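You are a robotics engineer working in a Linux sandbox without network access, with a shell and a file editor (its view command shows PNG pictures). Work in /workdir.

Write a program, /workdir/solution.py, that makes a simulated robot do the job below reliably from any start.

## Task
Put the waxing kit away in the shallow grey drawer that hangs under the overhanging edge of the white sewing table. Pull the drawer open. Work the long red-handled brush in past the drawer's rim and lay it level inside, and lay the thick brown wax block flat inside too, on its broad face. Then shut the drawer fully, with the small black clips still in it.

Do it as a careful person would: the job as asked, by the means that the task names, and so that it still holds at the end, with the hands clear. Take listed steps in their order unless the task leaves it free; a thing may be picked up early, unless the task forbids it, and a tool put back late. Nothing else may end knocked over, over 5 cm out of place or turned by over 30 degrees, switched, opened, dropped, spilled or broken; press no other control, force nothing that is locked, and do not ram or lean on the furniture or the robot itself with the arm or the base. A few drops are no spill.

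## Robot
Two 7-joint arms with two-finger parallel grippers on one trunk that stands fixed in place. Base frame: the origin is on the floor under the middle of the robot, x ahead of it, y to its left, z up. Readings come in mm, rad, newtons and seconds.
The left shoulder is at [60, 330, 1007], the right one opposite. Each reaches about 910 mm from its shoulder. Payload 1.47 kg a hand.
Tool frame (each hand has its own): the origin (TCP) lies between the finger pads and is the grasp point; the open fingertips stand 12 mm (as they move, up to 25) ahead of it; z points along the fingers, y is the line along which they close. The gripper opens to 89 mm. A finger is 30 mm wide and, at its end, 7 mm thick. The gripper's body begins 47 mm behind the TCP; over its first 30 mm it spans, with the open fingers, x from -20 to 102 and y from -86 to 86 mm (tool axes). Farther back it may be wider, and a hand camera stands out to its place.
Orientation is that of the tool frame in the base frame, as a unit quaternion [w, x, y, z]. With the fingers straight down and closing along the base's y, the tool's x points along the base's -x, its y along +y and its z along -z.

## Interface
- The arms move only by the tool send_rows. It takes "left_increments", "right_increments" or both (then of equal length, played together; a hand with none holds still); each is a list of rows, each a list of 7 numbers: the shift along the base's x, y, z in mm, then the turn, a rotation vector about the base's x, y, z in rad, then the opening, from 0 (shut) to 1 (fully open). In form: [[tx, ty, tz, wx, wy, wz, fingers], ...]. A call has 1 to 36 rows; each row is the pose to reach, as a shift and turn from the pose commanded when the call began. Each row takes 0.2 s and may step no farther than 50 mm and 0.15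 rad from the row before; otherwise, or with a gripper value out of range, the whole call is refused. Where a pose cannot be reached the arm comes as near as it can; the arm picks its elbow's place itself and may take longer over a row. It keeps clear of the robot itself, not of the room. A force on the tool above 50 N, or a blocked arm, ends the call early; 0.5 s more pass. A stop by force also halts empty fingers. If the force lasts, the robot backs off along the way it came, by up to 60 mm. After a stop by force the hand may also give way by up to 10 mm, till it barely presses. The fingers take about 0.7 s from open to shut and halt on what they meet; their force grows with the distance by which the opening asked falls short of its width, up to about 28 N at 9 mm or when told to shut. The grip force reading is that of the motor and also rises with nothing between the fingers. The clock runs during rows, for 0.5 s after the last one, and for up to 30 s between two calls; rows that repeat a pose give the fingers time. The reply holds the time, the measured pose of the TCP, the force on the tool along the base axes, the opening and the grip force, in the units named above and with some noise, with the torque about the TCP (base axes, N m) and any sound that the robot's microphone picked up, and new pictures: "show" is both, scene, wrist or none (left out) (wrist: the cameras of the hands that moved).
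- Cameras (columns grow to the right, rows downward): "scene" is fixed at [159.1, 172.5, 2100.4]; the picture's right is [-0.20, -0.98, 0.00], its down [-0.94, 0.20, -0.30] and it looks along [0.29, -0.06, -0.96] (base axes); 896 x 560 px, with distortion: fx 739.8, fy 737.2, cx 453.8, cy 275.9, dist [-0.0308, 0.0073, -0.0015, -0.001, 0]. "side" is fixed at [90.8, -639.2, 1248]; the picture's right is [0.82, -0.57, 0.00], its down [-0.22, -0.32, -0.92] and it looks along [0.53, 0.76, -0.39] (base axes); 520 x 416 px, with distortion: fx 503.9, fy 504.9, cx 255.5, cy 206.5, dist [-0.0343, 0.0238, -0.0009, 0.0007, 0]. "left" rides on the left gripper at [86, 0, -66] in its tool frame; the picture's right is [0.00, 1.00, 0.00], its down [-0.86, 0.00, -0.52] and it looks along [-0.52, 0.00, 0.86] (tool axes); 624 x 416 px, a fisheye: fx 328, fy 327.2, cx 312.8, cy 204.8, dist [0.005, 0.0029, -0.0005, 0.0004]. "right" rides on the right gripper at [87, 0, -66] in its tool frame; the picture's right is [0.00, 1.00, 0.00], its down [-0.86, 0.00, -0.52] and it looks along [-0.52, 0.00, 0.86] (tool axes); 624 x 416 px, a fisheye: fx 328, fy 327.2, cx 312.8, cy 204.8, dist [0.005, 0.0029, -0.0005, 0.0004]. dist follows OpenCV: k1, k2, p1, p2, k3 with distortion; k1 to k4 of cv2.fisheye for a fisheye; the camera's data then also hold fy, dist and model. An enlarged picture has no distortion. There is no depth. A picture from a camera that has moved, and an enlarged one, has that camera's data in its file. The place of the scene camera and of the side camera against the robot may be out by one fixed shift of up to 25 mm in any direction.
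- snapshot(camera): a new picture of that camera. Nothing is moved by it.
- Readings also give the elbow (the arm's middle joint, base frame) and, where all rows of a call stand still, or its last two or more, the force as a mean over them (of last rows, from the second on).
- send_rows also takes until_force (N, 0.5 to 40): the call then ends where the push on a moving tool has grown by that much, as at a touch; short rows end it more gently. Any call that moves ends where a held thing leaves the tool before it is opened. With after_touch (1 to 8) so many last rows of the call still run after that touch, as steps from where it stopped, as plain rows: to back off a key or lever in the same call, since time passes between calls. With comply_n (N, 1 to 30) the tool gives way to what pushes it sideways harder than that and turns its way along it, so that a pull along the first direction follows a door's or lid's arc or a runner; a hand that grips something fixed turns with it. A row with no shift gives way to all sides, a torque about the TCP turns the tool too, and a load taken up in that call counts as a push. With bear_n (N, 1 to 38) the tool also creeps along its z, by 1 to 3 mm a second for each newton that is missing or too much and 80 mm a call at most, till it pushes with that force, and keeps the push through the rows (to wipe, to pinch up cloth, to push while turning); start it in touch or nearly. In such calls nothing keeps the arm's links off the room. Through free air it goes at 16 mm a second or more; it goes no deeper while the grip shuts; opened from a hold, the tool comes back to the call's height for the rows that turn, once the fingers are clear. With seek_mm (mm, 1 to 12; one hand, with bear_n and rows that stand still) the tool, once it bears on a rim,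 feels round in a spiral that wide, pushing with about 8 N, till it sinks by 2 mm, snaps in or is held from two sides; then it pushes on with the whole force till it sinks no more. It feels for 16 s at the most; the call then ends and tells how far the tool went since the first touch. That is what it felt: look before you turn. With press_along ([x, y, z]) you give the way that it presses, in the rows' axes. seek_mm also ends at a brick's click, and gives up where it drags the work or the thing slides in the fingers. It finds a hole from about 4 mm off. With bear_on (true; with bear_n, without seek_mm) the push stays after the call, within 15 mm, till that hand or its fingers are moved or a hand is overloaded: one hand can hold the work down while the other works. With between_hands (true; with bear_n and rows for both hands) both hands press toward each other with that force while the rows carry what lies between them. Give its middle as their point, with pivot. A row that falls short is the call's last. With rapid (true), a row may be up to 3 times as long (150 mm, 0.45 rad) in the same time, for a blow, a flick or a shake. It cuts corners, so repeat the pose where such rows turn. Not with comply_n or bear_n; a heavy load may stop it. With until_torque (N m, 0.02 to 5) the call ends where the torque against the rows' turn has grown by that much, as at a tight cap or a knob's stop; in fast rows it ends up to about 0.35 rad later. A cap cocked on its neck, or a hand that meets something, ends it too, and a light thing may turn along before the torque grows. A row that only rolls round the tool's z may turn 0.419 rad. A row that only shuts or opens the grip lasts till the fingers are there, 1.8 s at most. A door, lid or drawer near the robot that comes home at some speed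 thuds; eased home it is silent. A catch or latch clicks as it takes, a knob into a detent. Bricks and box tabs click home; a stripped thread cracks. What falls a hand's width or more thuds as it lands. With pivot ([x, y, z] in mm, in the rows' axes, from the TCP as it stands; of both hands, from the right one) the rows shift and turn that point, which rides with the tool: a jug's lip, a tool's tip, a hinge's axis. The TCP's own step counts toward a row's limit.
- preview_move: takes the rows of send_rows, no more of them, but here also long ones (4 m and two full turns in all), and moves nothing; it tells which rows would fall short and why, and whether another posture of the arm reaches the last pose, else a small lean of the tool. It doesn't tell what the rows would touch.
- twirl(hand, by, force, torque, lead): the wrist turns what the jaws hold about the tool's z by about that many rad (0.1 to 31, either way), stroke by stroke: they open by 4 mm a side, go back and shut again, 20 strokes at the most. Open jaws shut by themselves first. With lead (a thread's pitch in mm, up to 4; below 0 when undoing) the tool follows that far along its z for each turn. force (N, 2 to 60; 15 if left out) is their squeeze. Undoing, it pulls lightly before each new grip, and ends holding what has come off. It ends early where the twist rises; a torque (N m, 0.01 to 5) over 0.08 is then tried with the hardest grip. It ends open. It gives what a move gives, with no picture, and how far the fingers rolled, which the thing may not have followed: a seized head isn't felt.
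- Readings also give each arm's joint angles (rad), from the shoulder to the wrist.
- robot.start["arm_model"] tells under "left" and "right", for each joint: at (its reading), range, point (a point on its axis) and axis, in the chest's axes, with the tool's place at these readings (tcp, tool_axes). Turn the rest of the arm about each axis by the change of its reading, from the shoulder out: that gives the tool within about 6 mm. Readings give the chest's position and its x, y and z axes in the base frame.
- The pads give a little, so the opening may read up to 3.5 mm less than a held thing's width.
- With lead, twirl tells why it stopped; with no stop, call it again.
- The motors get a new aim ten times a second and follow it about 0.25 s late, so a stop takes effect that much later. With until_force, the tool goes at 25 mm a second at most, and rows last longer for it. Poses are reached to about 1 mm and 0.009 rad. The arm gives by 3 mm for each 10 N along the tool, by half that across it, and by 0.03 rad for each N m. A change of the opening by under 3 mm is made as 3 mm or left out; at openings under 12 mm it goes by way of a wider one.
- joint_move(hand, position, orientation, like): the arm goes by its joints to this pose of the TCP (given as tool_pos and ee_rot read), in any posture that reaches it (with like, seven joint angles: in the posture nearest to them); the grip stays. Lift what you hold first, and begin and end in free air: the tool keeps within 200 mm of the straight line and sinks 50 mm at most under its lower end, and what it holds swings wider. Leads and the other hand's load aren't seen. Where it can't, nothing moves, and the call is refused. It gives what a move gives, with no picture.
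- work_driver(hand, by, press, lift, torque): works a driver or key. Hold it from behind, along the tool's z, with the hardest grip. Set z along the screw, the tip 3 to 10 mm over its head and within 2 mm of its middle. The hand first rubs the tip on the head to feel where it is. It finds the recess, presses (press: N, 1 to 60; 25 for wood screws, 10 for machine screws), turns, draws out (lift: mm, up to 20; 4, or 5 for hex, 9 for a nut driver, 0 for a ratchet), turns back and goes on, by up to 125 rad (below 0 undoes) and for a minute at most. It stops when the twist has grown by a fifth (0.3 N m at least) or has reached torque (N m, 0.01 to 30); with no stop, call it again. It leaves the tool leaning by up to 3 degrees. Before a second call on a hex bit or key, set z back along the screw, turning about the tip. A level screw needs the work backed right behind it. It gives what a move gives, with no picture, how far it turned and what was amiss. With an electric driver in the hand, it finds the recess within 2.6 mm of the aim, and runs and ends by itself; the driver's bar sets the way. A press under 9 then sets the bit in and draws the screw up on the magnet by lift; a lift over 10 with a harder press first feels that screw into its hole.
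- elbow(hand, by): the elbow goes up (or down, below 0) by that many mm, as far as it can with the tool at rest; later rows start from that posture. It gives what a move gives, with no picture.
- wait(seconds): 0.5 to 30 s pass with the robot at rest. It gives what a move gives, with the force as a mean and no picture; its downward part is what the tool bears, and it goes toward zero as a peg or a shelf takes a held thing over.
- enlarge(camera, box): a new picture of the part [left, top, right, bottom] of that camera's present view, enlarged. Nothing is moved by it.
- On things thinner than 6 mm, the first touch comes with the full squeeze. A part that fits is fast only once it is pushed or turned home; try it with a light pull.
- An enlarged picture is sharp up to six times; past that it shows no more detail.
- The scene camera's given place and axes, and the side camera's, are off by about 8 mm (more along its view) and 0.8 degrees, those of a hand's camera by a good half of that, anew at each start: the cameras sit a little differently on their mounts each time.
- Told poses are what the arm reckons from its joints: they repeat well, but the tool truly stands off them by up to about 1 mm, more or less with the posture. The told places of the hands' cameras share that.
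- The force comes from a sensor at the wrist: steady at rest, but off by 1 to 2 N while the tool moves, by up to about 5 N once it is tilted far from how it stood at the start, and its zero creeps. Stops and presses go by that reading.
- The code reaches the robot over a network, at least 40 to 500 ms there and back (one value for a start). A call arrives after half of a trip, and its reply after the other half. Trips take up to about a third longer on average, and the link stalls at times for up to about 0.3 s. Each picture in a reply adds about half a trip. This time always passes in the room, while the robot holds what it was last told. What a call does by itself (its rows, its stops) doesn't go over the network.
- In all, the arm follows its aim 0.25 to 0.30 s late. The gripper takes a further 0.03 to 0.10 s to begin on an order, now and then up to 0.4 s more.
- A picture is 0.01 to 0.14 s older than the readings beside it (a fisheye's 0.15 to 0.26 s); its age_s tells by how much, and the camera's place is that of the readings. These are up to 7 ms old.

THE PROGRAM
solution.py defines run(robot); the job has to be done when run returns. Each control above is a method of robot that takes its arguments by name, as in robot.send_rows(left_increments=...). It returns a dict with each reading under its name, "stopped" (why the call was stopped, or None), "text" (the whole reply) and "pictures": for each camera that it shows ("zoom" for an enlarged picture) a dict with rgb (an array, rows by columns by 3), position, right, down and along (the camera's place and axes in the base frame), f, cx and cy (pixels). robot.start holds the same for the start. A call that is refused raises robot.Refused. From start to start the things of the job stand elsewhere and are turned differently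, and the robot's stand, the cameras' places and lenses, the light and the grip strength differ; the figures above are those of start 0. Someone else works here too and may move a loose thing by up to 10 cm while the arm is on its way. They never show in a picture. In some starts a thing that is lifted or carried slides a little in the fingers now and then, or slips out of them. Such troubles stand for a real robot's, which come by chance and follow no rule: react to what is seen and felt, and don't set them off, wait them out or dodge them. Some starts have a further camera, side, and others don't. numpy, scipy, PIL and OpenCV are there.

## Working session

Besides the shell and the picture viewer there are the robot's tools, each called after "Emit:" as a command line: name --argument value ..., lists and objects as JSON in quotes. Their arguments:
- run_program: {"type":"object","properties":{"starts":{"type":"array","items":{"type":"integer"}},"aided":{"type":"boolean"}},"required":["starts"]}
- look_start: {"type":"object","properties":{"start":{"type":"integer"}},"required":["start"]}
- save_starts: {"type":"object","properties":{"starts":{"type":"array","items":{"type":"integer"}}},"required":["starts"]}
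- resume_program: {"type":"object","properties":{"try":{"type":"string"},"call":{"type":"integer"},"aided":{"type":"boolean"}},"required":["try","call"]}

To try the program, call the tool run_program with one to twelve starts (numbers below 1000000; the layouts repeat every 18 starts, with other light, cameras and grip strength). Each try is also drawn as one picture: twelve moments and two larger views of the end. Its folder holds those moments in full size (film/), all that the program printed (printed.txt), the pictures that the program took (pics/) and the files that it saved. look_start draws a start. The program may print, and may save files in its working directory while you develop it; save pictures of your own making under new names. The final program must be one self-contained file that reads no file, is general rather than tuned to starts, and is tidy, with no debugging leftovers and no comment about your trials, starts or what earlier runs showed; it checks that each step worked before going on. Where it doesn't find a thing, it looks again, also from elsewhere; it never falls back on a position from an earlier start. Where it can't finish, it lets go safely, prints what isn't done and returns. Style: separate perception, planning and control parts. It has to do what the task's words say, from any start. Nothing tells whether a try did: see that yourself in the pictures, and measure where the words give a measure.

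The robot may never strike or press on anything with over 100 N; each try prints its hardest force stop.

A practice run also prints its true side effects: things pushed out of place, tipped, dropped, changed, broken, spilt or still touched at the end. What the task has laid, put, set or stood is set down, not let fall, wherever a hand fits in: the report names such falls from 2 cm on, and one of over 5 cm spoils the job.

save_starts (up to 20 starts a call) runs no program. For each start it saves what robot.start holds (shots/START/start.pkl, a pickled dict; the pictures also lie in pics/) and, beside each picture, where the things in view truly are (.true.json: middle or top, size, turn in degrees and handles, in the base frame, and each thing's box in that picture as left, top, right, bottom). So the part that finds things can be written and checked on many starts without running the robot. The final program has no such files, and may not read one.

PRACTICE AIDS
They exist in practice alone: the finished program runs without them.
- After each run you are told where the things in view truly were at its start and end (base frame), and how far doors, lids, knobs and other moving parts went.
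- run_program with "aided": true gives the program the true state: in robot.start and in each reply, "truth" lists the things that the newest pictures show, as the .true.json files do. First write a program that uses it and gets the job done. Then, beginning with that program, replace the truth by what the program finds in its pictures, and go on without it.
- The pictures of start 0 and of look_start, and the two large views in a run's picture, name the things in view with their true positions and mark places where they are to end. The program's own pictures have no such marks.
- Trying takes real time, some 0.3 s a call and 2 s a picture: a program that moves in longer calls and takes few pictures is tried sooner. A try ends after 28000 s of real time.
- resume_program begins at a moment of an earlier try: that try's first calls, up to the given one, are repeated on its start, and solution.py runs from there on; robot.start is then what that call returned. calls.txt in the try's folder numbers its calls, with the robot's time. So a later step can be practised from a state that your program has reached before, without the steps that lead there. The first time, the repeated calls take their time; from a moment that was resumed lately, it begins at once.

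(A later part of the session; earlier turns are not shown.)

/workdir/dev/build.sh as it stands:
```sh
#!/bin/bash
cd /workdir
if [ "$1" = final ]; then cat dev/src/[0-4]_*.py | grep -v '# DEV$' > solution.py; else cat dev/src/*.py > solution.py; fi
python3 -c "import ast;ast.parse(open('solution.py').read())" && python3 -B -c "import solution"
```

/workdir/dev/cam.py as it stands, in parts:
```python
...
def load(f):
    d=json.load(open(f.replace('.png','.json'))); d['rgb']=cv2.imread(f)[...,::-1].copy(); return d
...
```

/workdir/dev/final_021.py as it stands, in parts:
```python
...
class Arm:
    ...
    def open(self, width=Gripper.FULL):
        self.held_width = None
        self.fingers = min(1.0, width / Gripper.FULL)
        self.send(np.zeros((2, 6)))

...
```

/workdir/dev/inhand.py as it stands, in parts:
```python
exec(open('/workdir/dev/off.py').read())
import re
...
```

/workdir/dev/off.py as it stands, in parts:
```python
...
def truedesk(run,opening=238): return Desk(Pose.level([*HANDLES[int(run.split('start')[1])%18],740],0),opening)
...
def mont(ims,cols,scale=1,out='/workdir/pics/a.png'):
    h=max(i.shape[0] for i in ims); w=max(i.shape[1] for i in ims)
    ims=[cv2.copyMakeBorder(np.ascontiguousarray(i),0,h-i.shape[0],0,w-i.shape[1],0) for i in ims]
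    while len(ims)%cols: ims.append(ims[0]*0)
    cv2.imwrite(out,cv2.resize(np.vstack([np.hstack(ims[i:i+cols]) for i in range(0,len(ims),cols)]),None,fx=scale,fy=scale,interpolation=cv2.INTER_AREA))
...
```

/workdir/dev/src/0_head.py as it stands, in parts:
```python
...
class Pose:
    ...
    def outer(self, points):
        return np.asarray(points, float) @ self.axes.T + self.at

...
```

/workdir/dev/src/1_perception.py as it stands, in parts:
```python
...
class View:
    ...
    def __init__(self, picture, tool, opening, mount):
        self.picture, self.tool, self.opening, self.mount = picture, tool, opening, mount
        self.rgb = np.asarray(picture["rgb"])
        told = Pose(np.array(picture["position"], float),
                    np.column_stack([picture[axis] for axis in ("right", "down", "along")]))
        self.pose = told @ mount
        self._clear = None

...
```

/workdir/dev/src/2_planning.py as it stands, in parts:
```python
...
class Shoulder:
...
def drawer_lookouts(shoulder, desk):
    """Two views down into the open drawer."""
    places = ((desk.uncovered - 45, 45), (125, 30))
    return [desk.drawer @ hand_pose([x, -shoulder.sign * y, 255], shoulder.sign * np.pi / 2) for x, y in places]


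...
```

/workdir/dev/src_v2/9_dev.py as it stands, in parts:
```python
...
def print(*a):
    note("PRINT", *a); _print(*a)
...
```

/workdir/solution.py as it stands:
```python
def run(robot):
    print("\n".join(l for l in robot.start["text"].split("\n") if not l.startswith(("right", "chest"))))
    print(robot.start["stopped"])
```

```bash
cd /workdir && dev/build.sh final && md5sum solution.py dev/final_021.py && python3 - <<'EOF'
import glob,re,collections
c=collections.Counter(); s=collections.Counter(); where=[]
for f in sorted(glob.glob('runs/0*/log.txt')):
    r=f.split('/')[1]
    if int(r[:3])<9 or 15<=int(r[:3])<=19: continue
    g=None
    for l in open(f):
        m=re.match(r'# grip G\((-?\d+) (-?\d+) w(\d+) p(-?\d+)\)',l)
        if m: g=(int(m[3]),abs(int(m[1])),abs(int(m[4]))>0)
        if g and 'left the fingers' in l: c[g]+=1; s[g]+=1; where.append((r,g)); g=None
        if g and l.startswith('# touch'): c[g]+=1; g=None
for g in sorted(c): print('width,along,pitched',g,'carries',c[g],'slips',s[g])
print(where)
EOF
```

```text
9c764d1fe987de3de691d48a29d27285  solution.py
9c764d1fe987de3de691d48a29d27285  dev/final_021.py
width,along,pitched (24, 37, False) carries 43 slips 3
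width,along,pitched (45, 0, False) carries 33 slips 3
width,along,pitched (45, 0, True) carries 9 slips 1
width,along,pitched (70, 0, True) carries 3 slips 1
[('012_start5', (70, 0, True)), ('012_start9', (45, 0, False)), ('013_start12', (24, 37, False)), ('013_start14', (45, 0, True)), ('014_start109', (45, 0, False)), ('014_start110', (45, 0, False)), ('020_start113', (24, 37, False)), ('020_start114', (24, 37, False))]
```

```bash
cd /workdir && for r in 012_start5 012_start9 013_start12 013_start14 014_start109 014_start110 020_start113 020_start114; do echo "== $r"; grep -B3 'left the fingers' runs/$r/log.txt | grep -v '^#' | sed -E 's/q\[[^]]*\]//' | cut -c1-150; done; grep -l 'w70' runs/0*/log.txt
```

```text
== 012_start5
68 t187  l n3 d[0,0,0]  -> [777.8,126.5,843.3] F[0.4,-0.3,0.3] w70.0    
69 t189  l n5 d[0,0,35]  -> [777.8,125.7,877.7] F[0.0,-0.3,-0.7] w70.0    
70 t193  l n24 d[-92,-2,1]  -> [697.4,123.6,878.4] F[-0.2,0.0,-0.2] w0.0  STOP stopped in row 18 (left hand): the held thing left the tool; the comman
== 012_start9
69 t178  l n13 d[0,0,-36] {'until_force': 4} -> [658.5,191.4,846.3] F[0.3,-0.1,-0.1] w66.9    
70 t180  l n3 d[0,0,0]  -> [658.5,191.4,846.4] F[0.3,0.0,-0.1] w44.8    
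71 t182  l n5 d[0,0,35]  -> [659.5,190.9,882.1] F[0.3,-0.2,-0.2] w22.1  STOP stopped in row 5 (left hand): the held thing left the tool; the commanded
== 013_start12
41 t107  r n11 d[0,0,-31] {'until_force': 4} -> [619.4,-319.7,846.3] F[0.3,0.0,-0.1] w46.0    
42 t109  r n3 d[0,0,0]  -> [619.2,-319.9,847.3] F[0.3,0.0,0.4] w25.3    
43 t110  r n9 d[0,0,100]  -> [618.6,-319.8,916.5] F[0.1,0.1,0.0] w0.0  STOP stopped in row 6 (right hand): the held thing left the tool; the commanded
== 013_start14
68 t184  l n3 d[0,0,0]  -> [743.5,184.0,848.1] F[0.5,0.1,0.0] w44.9    
69 t186  l n5 d[0,0,35]  -> [743.0,183.7,882.8] F[0.3,-0.1,-0.8] w44.9    
70 t188  l n9 d[-109,0,0]  -> [639.9,183.2,882.9] F[0.2,0.1,-0.3] w0.0  STOP stopped in row 7 (left hand): the held thing left the tool; the commanded
== 014_start109
72 t207  l n11 d[0,0,1]  -> [683.7,49.2,880.8] F[0.3,-0.2,-0.7] w44.9    
73 t209  l n7 d[-27,-70,0]  -> [657.3,-21.5,880.1] F[0.2,-0.2,-0.8] w44.9    
74 t211  l n14 d[-197,-14,0]  -> [556.9,-27.9,879.8] F[0.1,0.1,0.0] w0.0  STOP stopped in row 7 (left hand): the held thing left the tool; the command
== 014_start110
69 t211  l n12 d[0,0,-36] {'until_force': 4} -> [706.8,258.2,845.7] F[-0.4,0.1,0.4] w66.8    
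70 t213  l n3 d[0,0,0]  -> [706.7,258.2,845.7] F[-0.1,0.1,0.3] w45.2    
71 t215  l n5 d[0,0,35]  -> [707.6,258.6,880.6] F[-0.2,-0.1,0.2] w19.2  STOP stopped in row 5 (left hand): the held thing left the tool; the commanded
== 020_start113
51 t145  r n3 d[0,0,0]  -> [704.6,-261.2,846.6] F[0.3,0.1,-0.3] w26.6    
52 t147  r n5 d[-1,0,35]  -> [703.5,-260.7,881.9] F[0.0,0.2,-1.1] w26.6    
53 t148  r n4 d[-21,0,0]  -> [682.5,-261.1,881.7] F[0.1,0.2,-0.2] w0.0  STOP stopped in row 4 (right hand): the held thing left the tool; the commande
== 020_start114
42 t111  r n11 d[0,0,-31] {'until_force': 4} -> [606.7,-428.7,847.5] F[0.2,0.3,0.0] w45.6    
43 t112  r n3 d[0,0,0]  -> [606.5,-429.2,847.6] F[-0.1,0.4,0.2] w25.1    
44 t114  r n5 d[0,0,35]  -> [607.2,-428.8,883.5] F[-0.1,0.1,0.0] w0.0  STOP stopped in row 5 (right hand): the held thing left the tool; the commanded
runs/012_start5/log.txt
runs/014_start100/log.txt
runs/017_start24/log.txt
runs/018_start24/log.txt
runs/019_start24/log.txt
runs/019_start6/log.txt
runs/020_start113/log.txt
runs/022_start311/log.txt
```

Emit:
run_program --starts '[312,313,314,315,316,317,5009,5027,5045,5063,5014,5020]'

```text
start 312: the program ran to its end; ended at 358 s after 126 calls; force stops 0; side effects: none; picture: runs/024_start312/film.png
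truly, at the start (base frame, mm): sewing table drawer middle [660.0, -100.0, 727.0], slid to 0.0 (shut 0.0, open 240.0); paint brush middle [616.0, -391.0, 828.0], turned 76.0 degrees; leather wax block middle [627.0, 210.0, 831.0], turned -20.0 degrees; draw cord job card middle [702.0, -283.0, 820.0], turned -84.0 degrees; ink pad middle [725.0, -150.0, 828.0], turned -90.0 degrees; rubber stamp middle [720.0, -50.0, 859.0], turned -90.0 degrees; leather tab job card middle [725.0, -422.0, 820.0], turned -98.0 degrees
truly, at the end (base frame, mm): sewing table drawer middle [660.0, -100.0, 727.0], slid to -0.0 (shut 0.0, open 240.0); paint brush middle [606.0, -74.0, 720.0], turned -102.0 degrees; leather wax block middle [688.0, -17.0, 723.0], turned -62.0 degrees; ink pad middle [725.0, -150.0, 828.0], turned -90.0 degrees; rubber stamp middle [720.0, -50.0, 859.0], turned -90.0 degrees; draw cord job card middle [702.0, -283.0, 820.0], turned -84.0 degrees; leather tab job card middle [725.0, -422.0, 820.0], turned -98.0 degrees
truly, parts that move: sewing table drawer slides from 0 (shut) to 240 (open) mm: 0 at the start, 0 to 238.2 on the way, -0 at the end; digital scale tare button slides from 0 (shut) to 2 (open) mm: -0 at the start, -0 to -0 on the way, -0 at the end; right buckle barb slides from 0 (shut) to 4 (open) mm: -0 at the start, -0 to -0 on the way, -0 at the end
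Setback: what the right hand held has left the fingers
Done

start 313: the program ran to its end; ended at 296 s after 96 calls; force stops 0; side effects: none; picture: runs/024_start313/film.png
truly, at the start (base frame, mm): sewing table drawer middle [710.0, -100.0, 727.0], slid to 0.0 (shut 0.0, open 240.0); paint brush middle [639.0, -178.0, 828.0], turned -98.0 degrees; leather wax block middle [705.0, 131.0, 831.0], turned 148.0 degrees; rubber stamp middle [770.0, -50.0, 859.0], turned -90.0 degrees
truly, at the end (base frame, mm): sewing table drawer middle [710.0, -100.0, 727.0], slid to 0.0 (shut 0.0, open 240.0); paint brush middle [656.0, -74.0, 720.0], turned -103.0 degrees; leather wax block middle [737.0, -16.0, 723.0], turned 117.0 degrees; ink pad middle [775.0, -150.0, 828.0], turned -90.0 degrees; rubber stamp middle [770.0, -50.0, 859.0], turned -90.0 degrees; draw cord job card middle [752.0, -283.0, 820.0], turned -84.0 degrees; leather tab job card middle [775.0, -422.0, 820.0], turned -98.0 degrees
truly, parts that move: sewing table drawer slides from 0 (shut) to 240 (open) mm: 0 at the start, 0 to 237.6 on the way, 0 at the end; right buckle barb slides from 0 (shut) to 4 (open) mm: -0 at the start, -0 to -0 on the way, -0 at the end
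Done

start 314: the program ran to its end; ended at 286 s after 99 calls; force stops 0; side effects: none; picture: runs/024_start314/film.png
truly, at the start (base frame, mm): sewing table drawer middle [760.0, 0.0, 727.0], slid to 0.0 (shut 0.0, open 240.0); paint brush middle [679.0, -170.0, 828.0], turned 76.0 degrees; leather wax block middle [832.0, 232.0, 831.0], turned -162.0 degrees
truly, at the end (base frame, mm): sewing table drawer middle [760.0, 0.0, 727.0], slid to -0.0 (shut 0.0, open 240.0); paint brush middle [705.0, 24.0, 720.0], turned -102.0 degrees; leather wax block middle [794.0, 83.0, 723.0], turned -130.0 degrees; ink pad middle [825.0, -50.0, 828.0], turned -90.0 degrees; rubber stamp middle [820.0, 50.0, 859.0], turned -90.0 degrees; draw cord job card middle [802.0, -183.0, 820.0], turned -84.0 degrees; leather tab job card middle [825.0, -322.0, 820.0], turned -98.0 degrees
truly, parts that move: sewing table drawer slides from 0 (shut) to 240 (open) mm: 0 at the start, 0 to 238.6 on the way, -0 at the end; right buckle barb slides from 0 (shut) to 4 (open) mm: -0 at the start, -0 to -0 on the way, -0 at the end; left buckle barb slides from 0 (shut) to 4 (open) mm: -0 at the start, -0 to -0 on the way, -0 at the end
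Done

start 315: the program ran to its end; ended at 259 s after 98 calls; force stops 0; side effects: none; picture: runs/024_start315/film.png
truly, at the start (base frame, mm): sewing table drawer middle [710.0, -50.0, 727.0], slid to 0.0 (shut 0.0, open 240.0); paint brush middle [650.0, -151.0, 828.0], turned 90.0 degrees; leather wax block middle [659.0, 192.0, 831.0], turned -141.0 degrees
truly, at the end (base frame, mm): sewing table drawer middle [710.0, -50.0, 727.0], slid to -0.0 (shut 0.0, open 240.0); paint brush middle [654.0, -23.0, 720.0], turned -103.0 degrees; leather wax block middle [740.0, 34.0, 723.0], turned -127.0 degrees; ink pad middle [775.0, -100.0, 828.0], turned -90.0 degrees; rubber stamp middle [770.0, 0.0, 859.0], turned -90.0 degrees; draw cord job card middle [752.0, -233.0, 820.0], turned -84.0 degrees; leather tab job card middle [775.0, -372.0, 820.0], turned -98.0 degrees
truly, parts that move: sewing table drawer slides from 0 (shut) to 240 (open) mm: 0 at the start, 0 to 238 on the way, -0 at the end; right buckle barb slides from 0 (shut) to 4 (open) mm: -0 at the start, -0 to -0 on the way, -0 at the end; left buckle barb slides from 0 (shut) to 4 (open) mm: -0 at the start, -0 to -0 on the way, -0 at the end
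Done

start 316: the program ran to its end; ended at 304 s after 106 calls; force stops 0; side effects: none; picture: runs/024_start316/film.png
truly, at the start (base frame, mm): sewing table drawer middle [660.0, 100.0, 727.0], slid to 0.0 (shut 0.0, open 240.0); paint brush middle [594.0, -212.0, 828.0], turned 89.0 degrees; leather wax block middle [766.0, 399.0, 831.0], turned -91.0 degrees; draw cord job card middle [702.0, -83.0, 820.0], turned -84.0 degrees; ink pad middle [725.0, 50.0, 828.0], turned -90.0 degrees; rubber stamp middle [720.0, 150.0, 859.0], turned -90.0 degrees
truly, at the end (base frame, mm): sewing table drawer middle [660.0, 100.0, 727.0], slid to -0.0 (shut 0.0, open 240.0); paint brush middle [605.0, 127.0, 720.0], turned -102.0 degrees; leather wax block middle [687.0, 184.0, 723.0], turned -153.0 degrees; ink pad middle [725.0, 50.0, 828.0], turned -90.0 degrees; rubber stamp middle [720.0, 150.0, 859.0], turned -90.0 degrees; ladder lock middle [655.0, 78.0, 715.0], turned -83.0 degrees; ladder lock middle [655.0, 120.0, 715.0], turned -100.0 degrees; ladder lock middle [655.0, 36.0, 715.0], turned -85.0 degrees; ladder lock middle [655.0, -6.0, 715.0], turned -91.0 degrees; draw cord job card middle [702.0, -83.0, 820.0], turned -84.0 degrees; leather tab job card middle [725.0, -222.0, 820.0], turned -98.0 degrees
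truly, parts that move: sewing table drawer slides from 0 (shut) to 240 (open) mm: 0 at the start, 0 to 238.6 on the way, -0 at the end; left buckle barb slides from 0 (shut) to 4 (open) mm: -0 at the start, -0 to -0 on the way, -0 at the end; digital scale tare button slides from 0 (shut) to 2 (open) mm: -0 at the start, -0 to -0 on the way, -0 at the end; right buckle barb slides from 0 (shut) to 4 (open) mm: -0 at the start, -0 to -0 on the way, -0 at the end; air valve ball slides from 0 (shut) to 2 (open) mm: -0 at the start, -0 to -0 on the way, -0 at the end
Done

start 317: the program ran to its end; ended at 292 s after 98 calls; force stops 0; side effects: none; picture: runs/024_start317/film.png
truly, at the start (base frame, mm): sewing table drawer middle [760.0, -100.0, 727.0], slid to 0.0 (shut 0.0, open 240.0); paint brush middle [679.0, -259.0, 828.0], turned 73.0 degrees; leather wax block middle [715.0, 254.0, 831.0], turned -125.0 degrees
truly, at the end (base frame, mm): sewing table drawer middle [760.0, -100.0, 727.0], slid to 0.0 (shut 0.0, open 240.0); paint brush middle [702.0, -99.0, 720.0], turned 93.0 degrees; leather wax block middle [788.0, -16.0, 723.0], turned -122.0 degrees; ink pad middle [825.0, -150.0, 828.0], turned -90.0 degrees; rubber stamp middle [820.0, -50.0, 859.0], turned -90.0 degrees; draw cord job card middle [802.0, -283.0, 820.0], turned -84.0 degrees; leather tab job card middle [825.0, -422.0, 820.0], turned -98.0 degrees
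truly, parts that move: sewing table drawer slides from 0 (shut) to 240 (open) mm: 0 at the start, 0 to 237.9 on the way, 0 at the end; left buckle barb slides from 0 (shut) to 4 (open) mm: -0 at the start, -0 to -0 on the way, -0 at the end; right buckle barb slides from 0 (shut) to 4 (open) mm: -0 at the start, -0 to -0 on the way, -0 at the end
Done

start 5009: the program ran to its end; ended at 312 s after 104 calls; force stops 0; side effects: none; picture: runs/024_start5009/film.png
truly, at the start (base frame, mm): sewing table drawer middle [760.0, -50.0, 727.0], slid to 0.0 (shut 0.0, open 240.0); paint brush middle [684.0, -219.0, 828.0], turned -89.0 degrees; leather wax block middle [778.0, 123.0, 831.0], turned -121.0 degrees
truly, at the end (base frame, mm): sewing table drawer middle [760.0, -50.0, 727.0], slid to -0.0 (shut 0.0, open 240.0); paint brush middle [705.0, -20.0, 720.0], turned -103.0 degrees; leather wax block middle [794.0, 13.0, 723.0], turned -35.0 degrees; ink pad middle [825.0, -100.0, 828.0], turned -90.0 degrees; rubber stamp middle [820.0, 0.0, 859.0], turned -90.0 degrees; draw cord job card middle [802.0, -233.0, 820.0], turned -84.0 degrees; leather tab job card middle [825.0, -372.0, 820.0], turned -98.0 degrees
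truly, parts that move: sewing table drawer slides from 0 (shut) to 240 (open) mm: 0 at the start, 0 to 237.9 on the way, -0 at the end; right buckle barb slides from 0 (shut) to 4 (open) mm: -0 at the start, -0 to -0 on the way, -0 at the end; left buckle barb slides from 0 (shut) to 4 (open) mm: -0 at the start, -0 to -0 on the way, -0 at the end
Done

start 5027: the program ran to its end; ended at 373 s after 135 calls; force stops 0; side effects: none; picture: runs/024_start5027/film.png
truly, at the start (base frame, mm): sewing table drawer middle [760.0, -50.0, 727.0], slid to 0.0 (shut 0.0, open 240.0); paint brush middle [684.0, -219.0, 828.0], turned -89.0 degrees; leather wax block middle [778.0, 123.0, 831.0], turned -121.0 degrees
truly, at the end (base frame, mm): sewing table drawer middle [760.0, -50.0, 727.0], slid to 0.0 (shut 0.0, open 240.0); paint brush middle [804.0, -18.0, 720.0], turned -72.0 degrees; leather wax block middle [692.0, -102.0, 723.0], turned 97.0 degrees; ink pad middle [825.0, -100.0, 828.0], turned -90.0 degrees; rubber stamp middle [820.0, 0.0, 859.0], turned -90.0 degrees; draw cord job card middle [802.0, -233.0, 820.0], turned -84.0 degrees; leather tab job card middle [825.0, -372.0, 820.0], turned -98.0 degrees
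truly, parts that move: sewing table drawer slides from 0 (shut) to 240 (open) mm: 0 at the start, 0 to 238.5 on the way, 0 at the end; right buckle barb slides from 0 (shut) to 4 (open) mm: -0 at the start, -0 to -0 on the way, -0 at the end; left buckle barb slides from 0 (shut) to 4 (open) mm: -0 at the start, -0 to -0 on the way, -0 at the end
Setback: what the right hand held has left the fingers
Setback: what the right hand held has left the fingers
Done

start 5045: the program ran to its end; ended at 277 s after 98 calls; force stops 0; side effects: none; picture: runs/024_start5045/film.png
truly, at the start (base frame, mm): sewing table drawer middle [760.0, -50.0, 727.0], slid to 0.0 (shut 0.0, open 240.0); paint brush middle [684.0, -219.0, 828.0], turned -89.0 degrees; leather wax block middle [778.0, 123.0, 831.0], turned -121.0 degrees; draw cord job card middle [802.0, -233.0, 820.0], turned -84.0 degrees
truly, at the end (base frame, mm): sewing table drawer middle [760.0, -50.0, 727.0], slid to 0.0 (shut 0.0, open 240.0); paint brush middle [704.0, -21.0, 720.0], turned -103.0 degrees; leather wax block middle [793.0, 15.0, 723.0], turned -35.0 degrees; ink pad middle [825.0, -100.0, 828.0], turned -90.0 degrees; rubber stamp middle [820.0, 0.0, 859.0], turned -90.0 degrees; draw cord job card middle [802.0, -233.0, 820.0], turned -84.0 degrees; leather tab job card middle [825.0, -372.0, 820.0], turned -98.0 degrees
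truly, parts that move: sewing table drawer slides from 0 (shut) to 240 (open) mm: 0 at the start, 0 to 238 on the way, 0 at the end; right buckle barb slides from 0 (shut) to 4 (open) mm: -0 at the start, -0 to -0 on the way, -0 at the end; left buckle barb slides from 0 (shut) to 4 (open) mm: -0 at the start, -0 to -0 on the way, -0 at the end
Done

start 5063: the program ran to its end; ended at 277 s after 100 calls; force stops 0; side effects: none; picture: runs/024_start5063/film.png
truly, at the start (base frame, mm): sewing table drawer middle [760.0, -50.0, 727.0], slid to 0.0 (shut 0.0, open 240.0); paint brush middle [684.0, -219.0, 828.0], turned -89.0 degrees; leather wax block middle [778.0, 123.0, 831.0], turned -121.0 degrees
truly, at the end (base frame, mm): sewing table drawer middle [760.0, -50.0, 727.0], slid to 0.0 (shut 0.0, open 240.0); paint brush middle [706.0, -20.0, 720.0], turned -102.0 degrees; leather wax block middle [793.0, 13.0, 723.0], turned -35.0 degrees; ink pad middle [825.0, -100.0, 828.0], turned -90.0 degrees; rubber stamp middle [820.0, 0.0, 859.0], turned -90.0 degrees; draw cord job card middle [802.0, -233.0, 820.0], turned -84.0 degrees
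truly, parts that move: sewing table drawer slides from 0 (shut) to 240 (open) mm: 0 at the start, 0 to 237.5 on the way, 0 at the end; right buckle barb slides from 0 (shut) to 4 (open) mm: -0 at the start, -0 to -0 on the way, -0 at the end; left buckle barb slides from 0 (shut) to 4 (open) mm: -0 at the start, -0 to -0 on the way, -0 at the end
Done

start 5014: the program ran to its end; ended at 271 s after 103 calls; force stops 0; side effects: none; picture: runs/024_start5014/film.png
truly, at the start (base frame, mm): sewing table drawer middle [660.0, 100.0, 727.0], slid to 0.0 (shut 0.0, open 240.0); paint brush middle [594.0, -212.0, 828.0], turned 89.0 degrees; leather wax block middle [766.0, 399.0, 831.0], turned -91.0 degrees; draw cord job card middle [702.0, -83.0, 820.0], turned -84.0 degrees; ink pad middle [725.0, 50.0, 828.0], turned -90.0 degrees; rubber stamp middle [720.0, 150.0, 859.0], turned -90.0 degrees; leather tab job card middle [725.0, -222.0, 820.0], turned -98.0 degrees
truly, at the end (base frame, mm): sewing table drawer middle [660.0, 100.0, 727.0], slid to 0.0 (shut 0.0, open 240.0); paint brush middle [605.0, 128.0, 720.0], turned -102.0 degrees; leather wax block middle [686.0, 183.0, 723.0], turned -152.0 degrees; ink pad middle [725.0, 50.0, 828.0], turned -90.0 degrees; rubber stamp middle [720.0, 150.0, 859.0], turned -90.0 degrees; ladder lock middle [655.0, 120.0, 715.0], turned -100.0 degrees; ladder lock middle [655.0, 78.0, 715.0], turned -83.0 degrees; ladder lock middle [655.0, 36.0, 715.0], turned -85.0 degrees; ladder lock middle [655.0, -6.0, 715.0], turned -91.0 degrees; draw cord job card middle [702.0, -83.0, 820.0], turned -84.0 degrees; leather tab job card middle [725.0, -222.0, 820.0], turned -98.0 degrees
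truly, parts that move: sewing table drawer slides from 0 (shut) to 240 (open) mm: 0 at the start, 0 to 238.9 on the way, 0 at the end; digital scale tare button slides from 0 (shut) to 2 (open) mm: -0 at the start, -0 to -0 on the way, -0 at the end; right buckle barb slides from 0 (shut) to 4 (open) mm: -0 at the start, -0 to -0 on the way, -0 at the end; air valve ball slides from 0 (shut) to 2 (open) mm: -0 at the start, -0 to -0 on the way, -0 at the end; left buckle barb slides from 0 (shut) to 4 (open) mm: -0 at the start, -0 to -0 on the way, -0 at the end
Done

start 5020: the program ran to its end; ended at 293 s after 114 calls; force stops 0; side effects: none; picture: runs/024_start5020/film.png
truly, at the start (base frame, mm): sewing table drawer middle [560.0, 0.0, 727.0], slid to 0.0 (shut 0.0, open 240.0); paint brush middle [508.0, -275.0, 828.0], turned -112.0 degrees; leather wax block middle [669.0, 315.0, 831.0], turned -138.0 degrees; draw cord job card middle [602.0, -183.0, 820.0], turned -84.0 degrees; ink pad middle [625.0, -50.0, 828.0], turned -90.0 degrees; leather tab job card middle [625.0, -322.0, 820.0], turned -98.0 degrees; rubber stamp middle [620.0, 50.0, 859.0], turned -90.0 degrees; steel dee ring middle [756.0, -254.0, 826.0], turned -65.0 degrees; steel dee ring middle [751.0, -295.0, 826.0], turned 80.0 degrees; sponge middle [785.0, -165.0, 836.0]; steel dee ring middle [754.0, -337.0, 826.0], turned -160.0 degrees; dee ring tray middle [775.0, -295.0, 831.0], turned -90.0 degrees; steel dee ring middle [796.0, -253.0, 826.0], turned 20.0 degrees; buckle tongue middle [806.0, -65.0, 826.0], turned -90.0 degrees; steel dee ring middle [799.0, -296.0, 826.0], turned -105.0 degrees; steel dee ring middle [794.0, -336.0, 826.0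], turned 110.0 degrees
truly, at the end (base frame, mm): sewing table drawer middle [560.0, 0.0, 727.0], slid to 0.0 (shut 0.0, open 240.0); paint brush middle [505.0, 26.0, 720.0], turned -103.0 degrees; leather wax block middle [587.0, 84.0, 723.0], turned -130.0 degrees; ink pad middle [625.0, -50.0, 828.0], turned -90.0 degrees; rubber stamp middle [620.0, 50.0, 859.0], turned -90.0 degrees; draw cord job card middle [602.0, -183.0, 820.0], turned -84.0 degrees; leather tab job card middle [625.0, -322.0, 820.0], turned -98.0 degrees
truly, parts that move: sewing table drawer slides from 0 (shut) to 240 (open) mm: 0 at the start, 0 to 232.5 on the way, 0 at the end; right buckle barb slides from 0 (shut) to 4 (open) mm: -0 at the start, -0 to -0 on the way, -0 at the end; left buckle barb slides from 0 (shut) to 4 (open) mm: -0 at the start, -0 to -0 on the way, -0 at the end
Done
```

```bash
cd /workdir && python3 - <<'EOF'
exec(open('dev/off.py').read())
import json
ims=[]
for r in sorted(glob.glob('runs/021_*'))+sorted(glob.glob('runs/024_*')):
    d=truedesk(r); best=None
    for f in sorted(glob.glob(r+'/pics/*_right.json')):
        j=json.load(open(f)); p=np.array(j['position'])
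        want=(drawer_lookouts(Shoulder(np.zeros(3),-1),d)[1]).outer([87,0,-66])
        if np.linalg.norm(p-want)<25: best=f
    im=cv2.imread(best[:-5]+'.png')[10:330,130:500].copy()
    im=np.clip(im.astype(float)*150/np.percentile(im,70),0,255).astype(np.uint8)
    cv2.putText(im,r.split('start')[1],(4,24),0,0.8,(0,255,255),2); ims.append(im)
mont(ims,6,0.8)
EOF
```

```text
(no output)
```

View /workdir/pics/a.png

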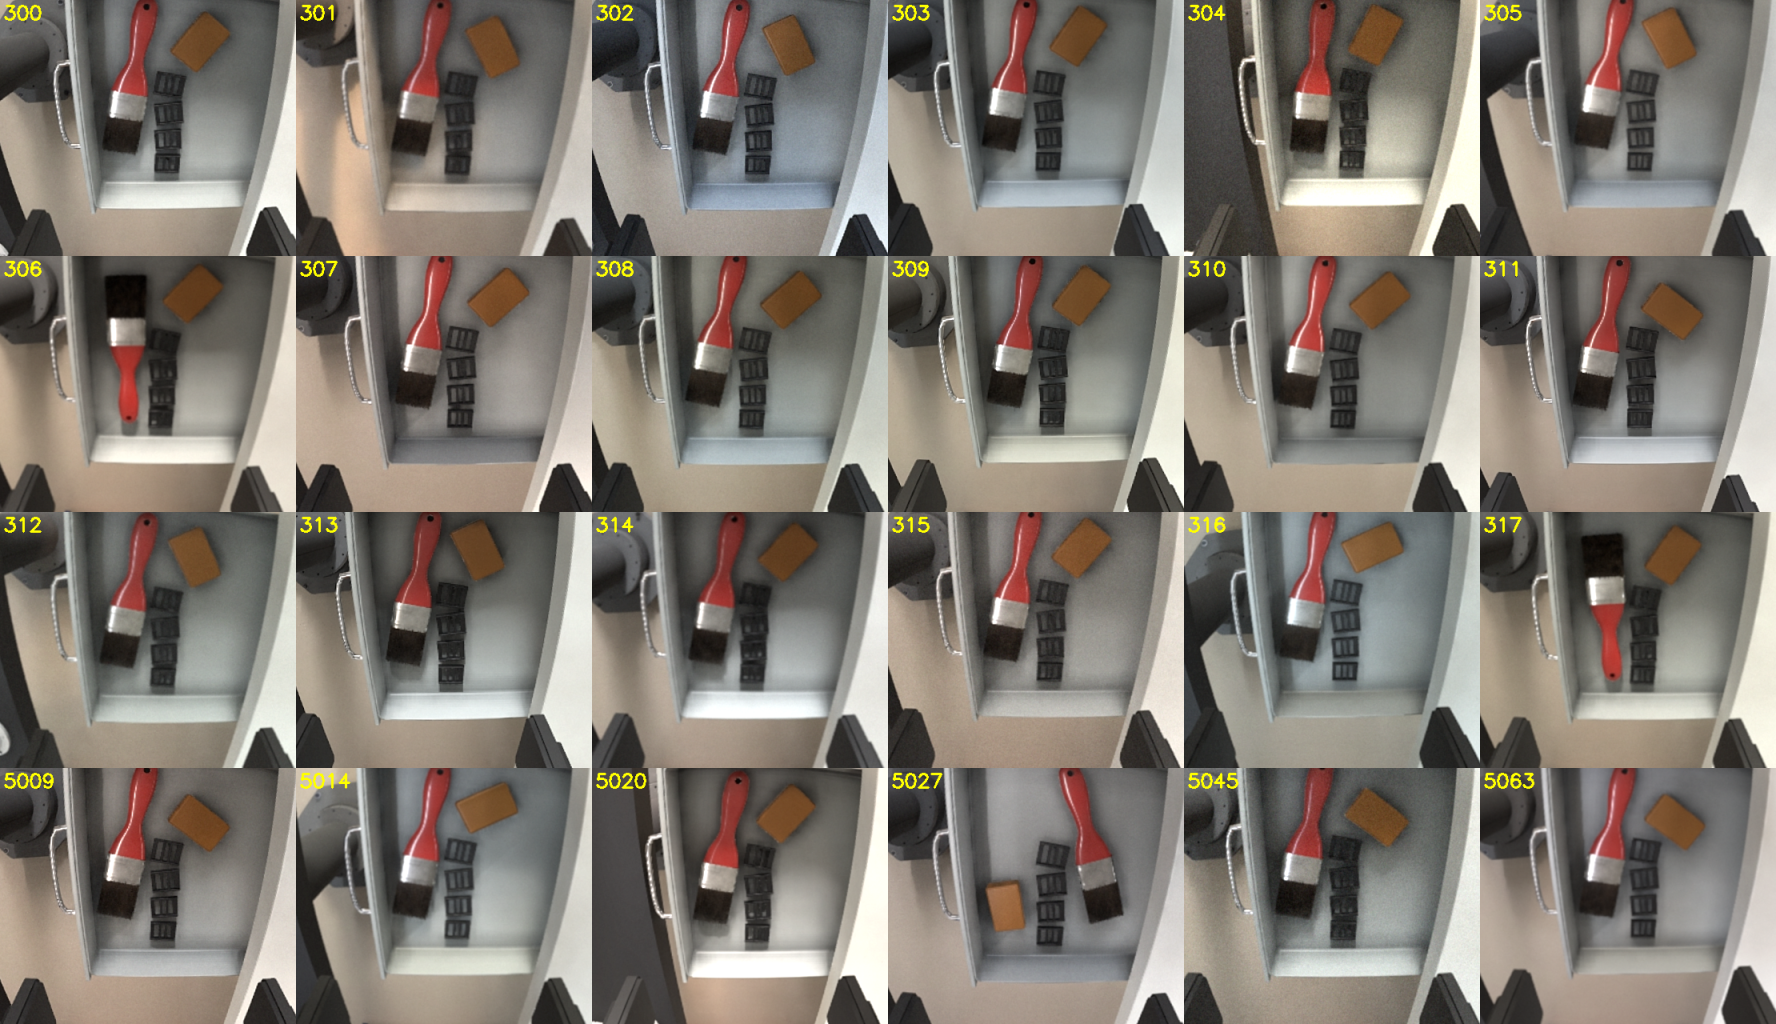

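View /workdir/runs/024_start5027/film.png

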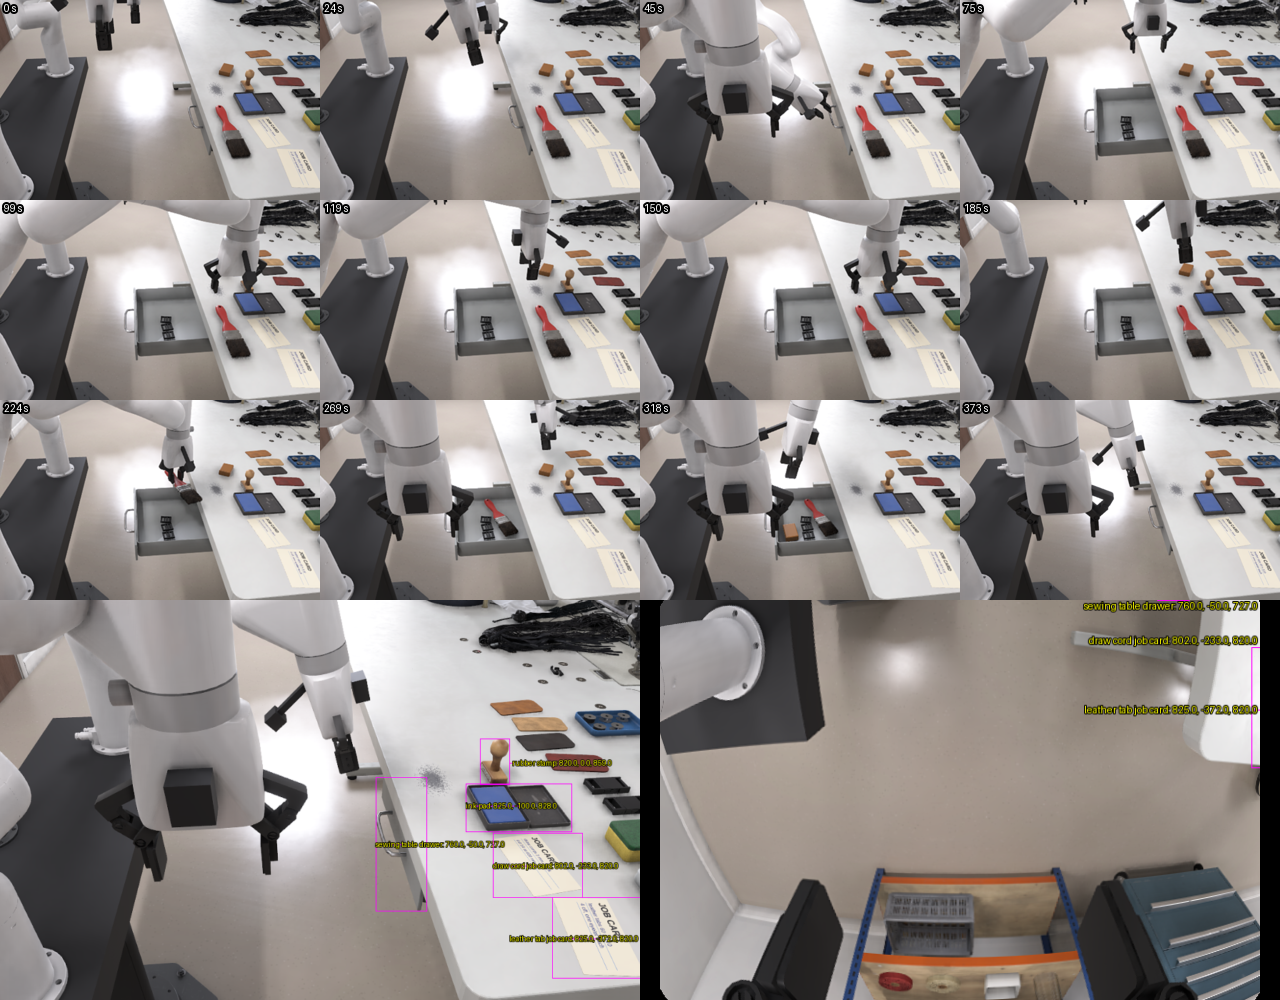

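```bash
cd /workdir && md5sum solution.py runs/021_start300/solution.py runs/024_start5020/solution.py && grep -c -E 'note\(|# DEV|pickle|truth' solution.py; python3 - <<'EOF'
exec(open('dev/off.py').read())
import json
ims=[]
for r in ['runs/021_start307','runs/021_start310','runs/024_start312','runs/021_start311']:
    d=truedesk(r)
    want=(drawer_lookouts(Shoulder(np.zeros(3),-1),d)[1]).outer([87,0,-66])
    for f in sorted(glob.glob(r+'/pics/*_right.json')):
        if np.linalg.norm(np.array(json.load(open(f))['position'])-want)<25:
            im=cv2.imread(f[:-5]+'.png')[0:330,130:624].copy()
            cv2.putText(im,r.split('start')[1]+' '+f.split('/')[-1][:3],(4,24),0,0.8,(0,255,255),2); ims.append(im)
mont(ims,4,0.6)
EOF
```

```text
9c764d1fe987de3de691d48a29d27285  solution.py
9c764d1fe987de3de691d48a29d27285  runs/021_start300/solution.py
9c764d1fe987de3de691d48a29d27285  runs/024_start5020/solution.py
0
```

View /workdir/pics/a.png

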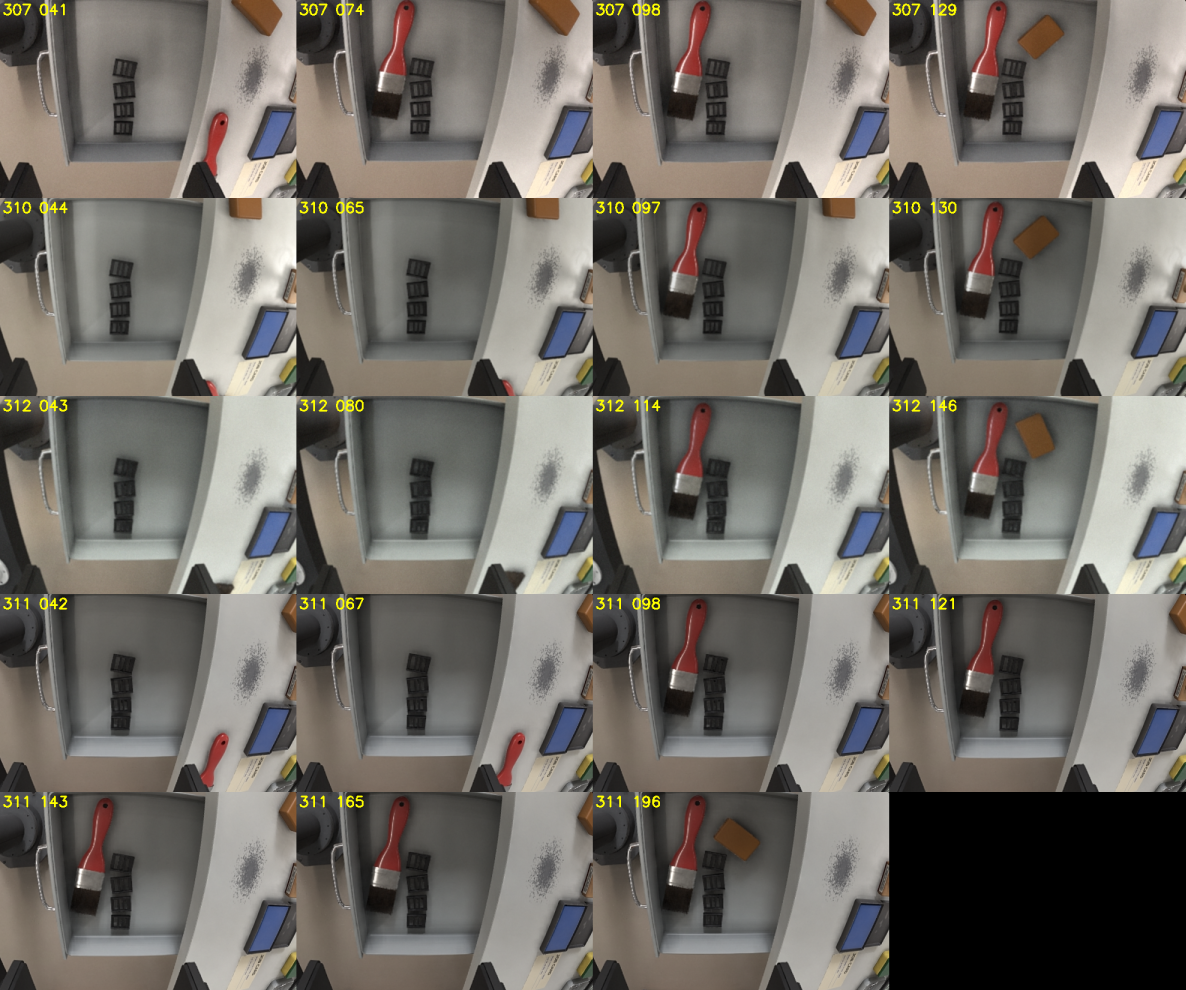

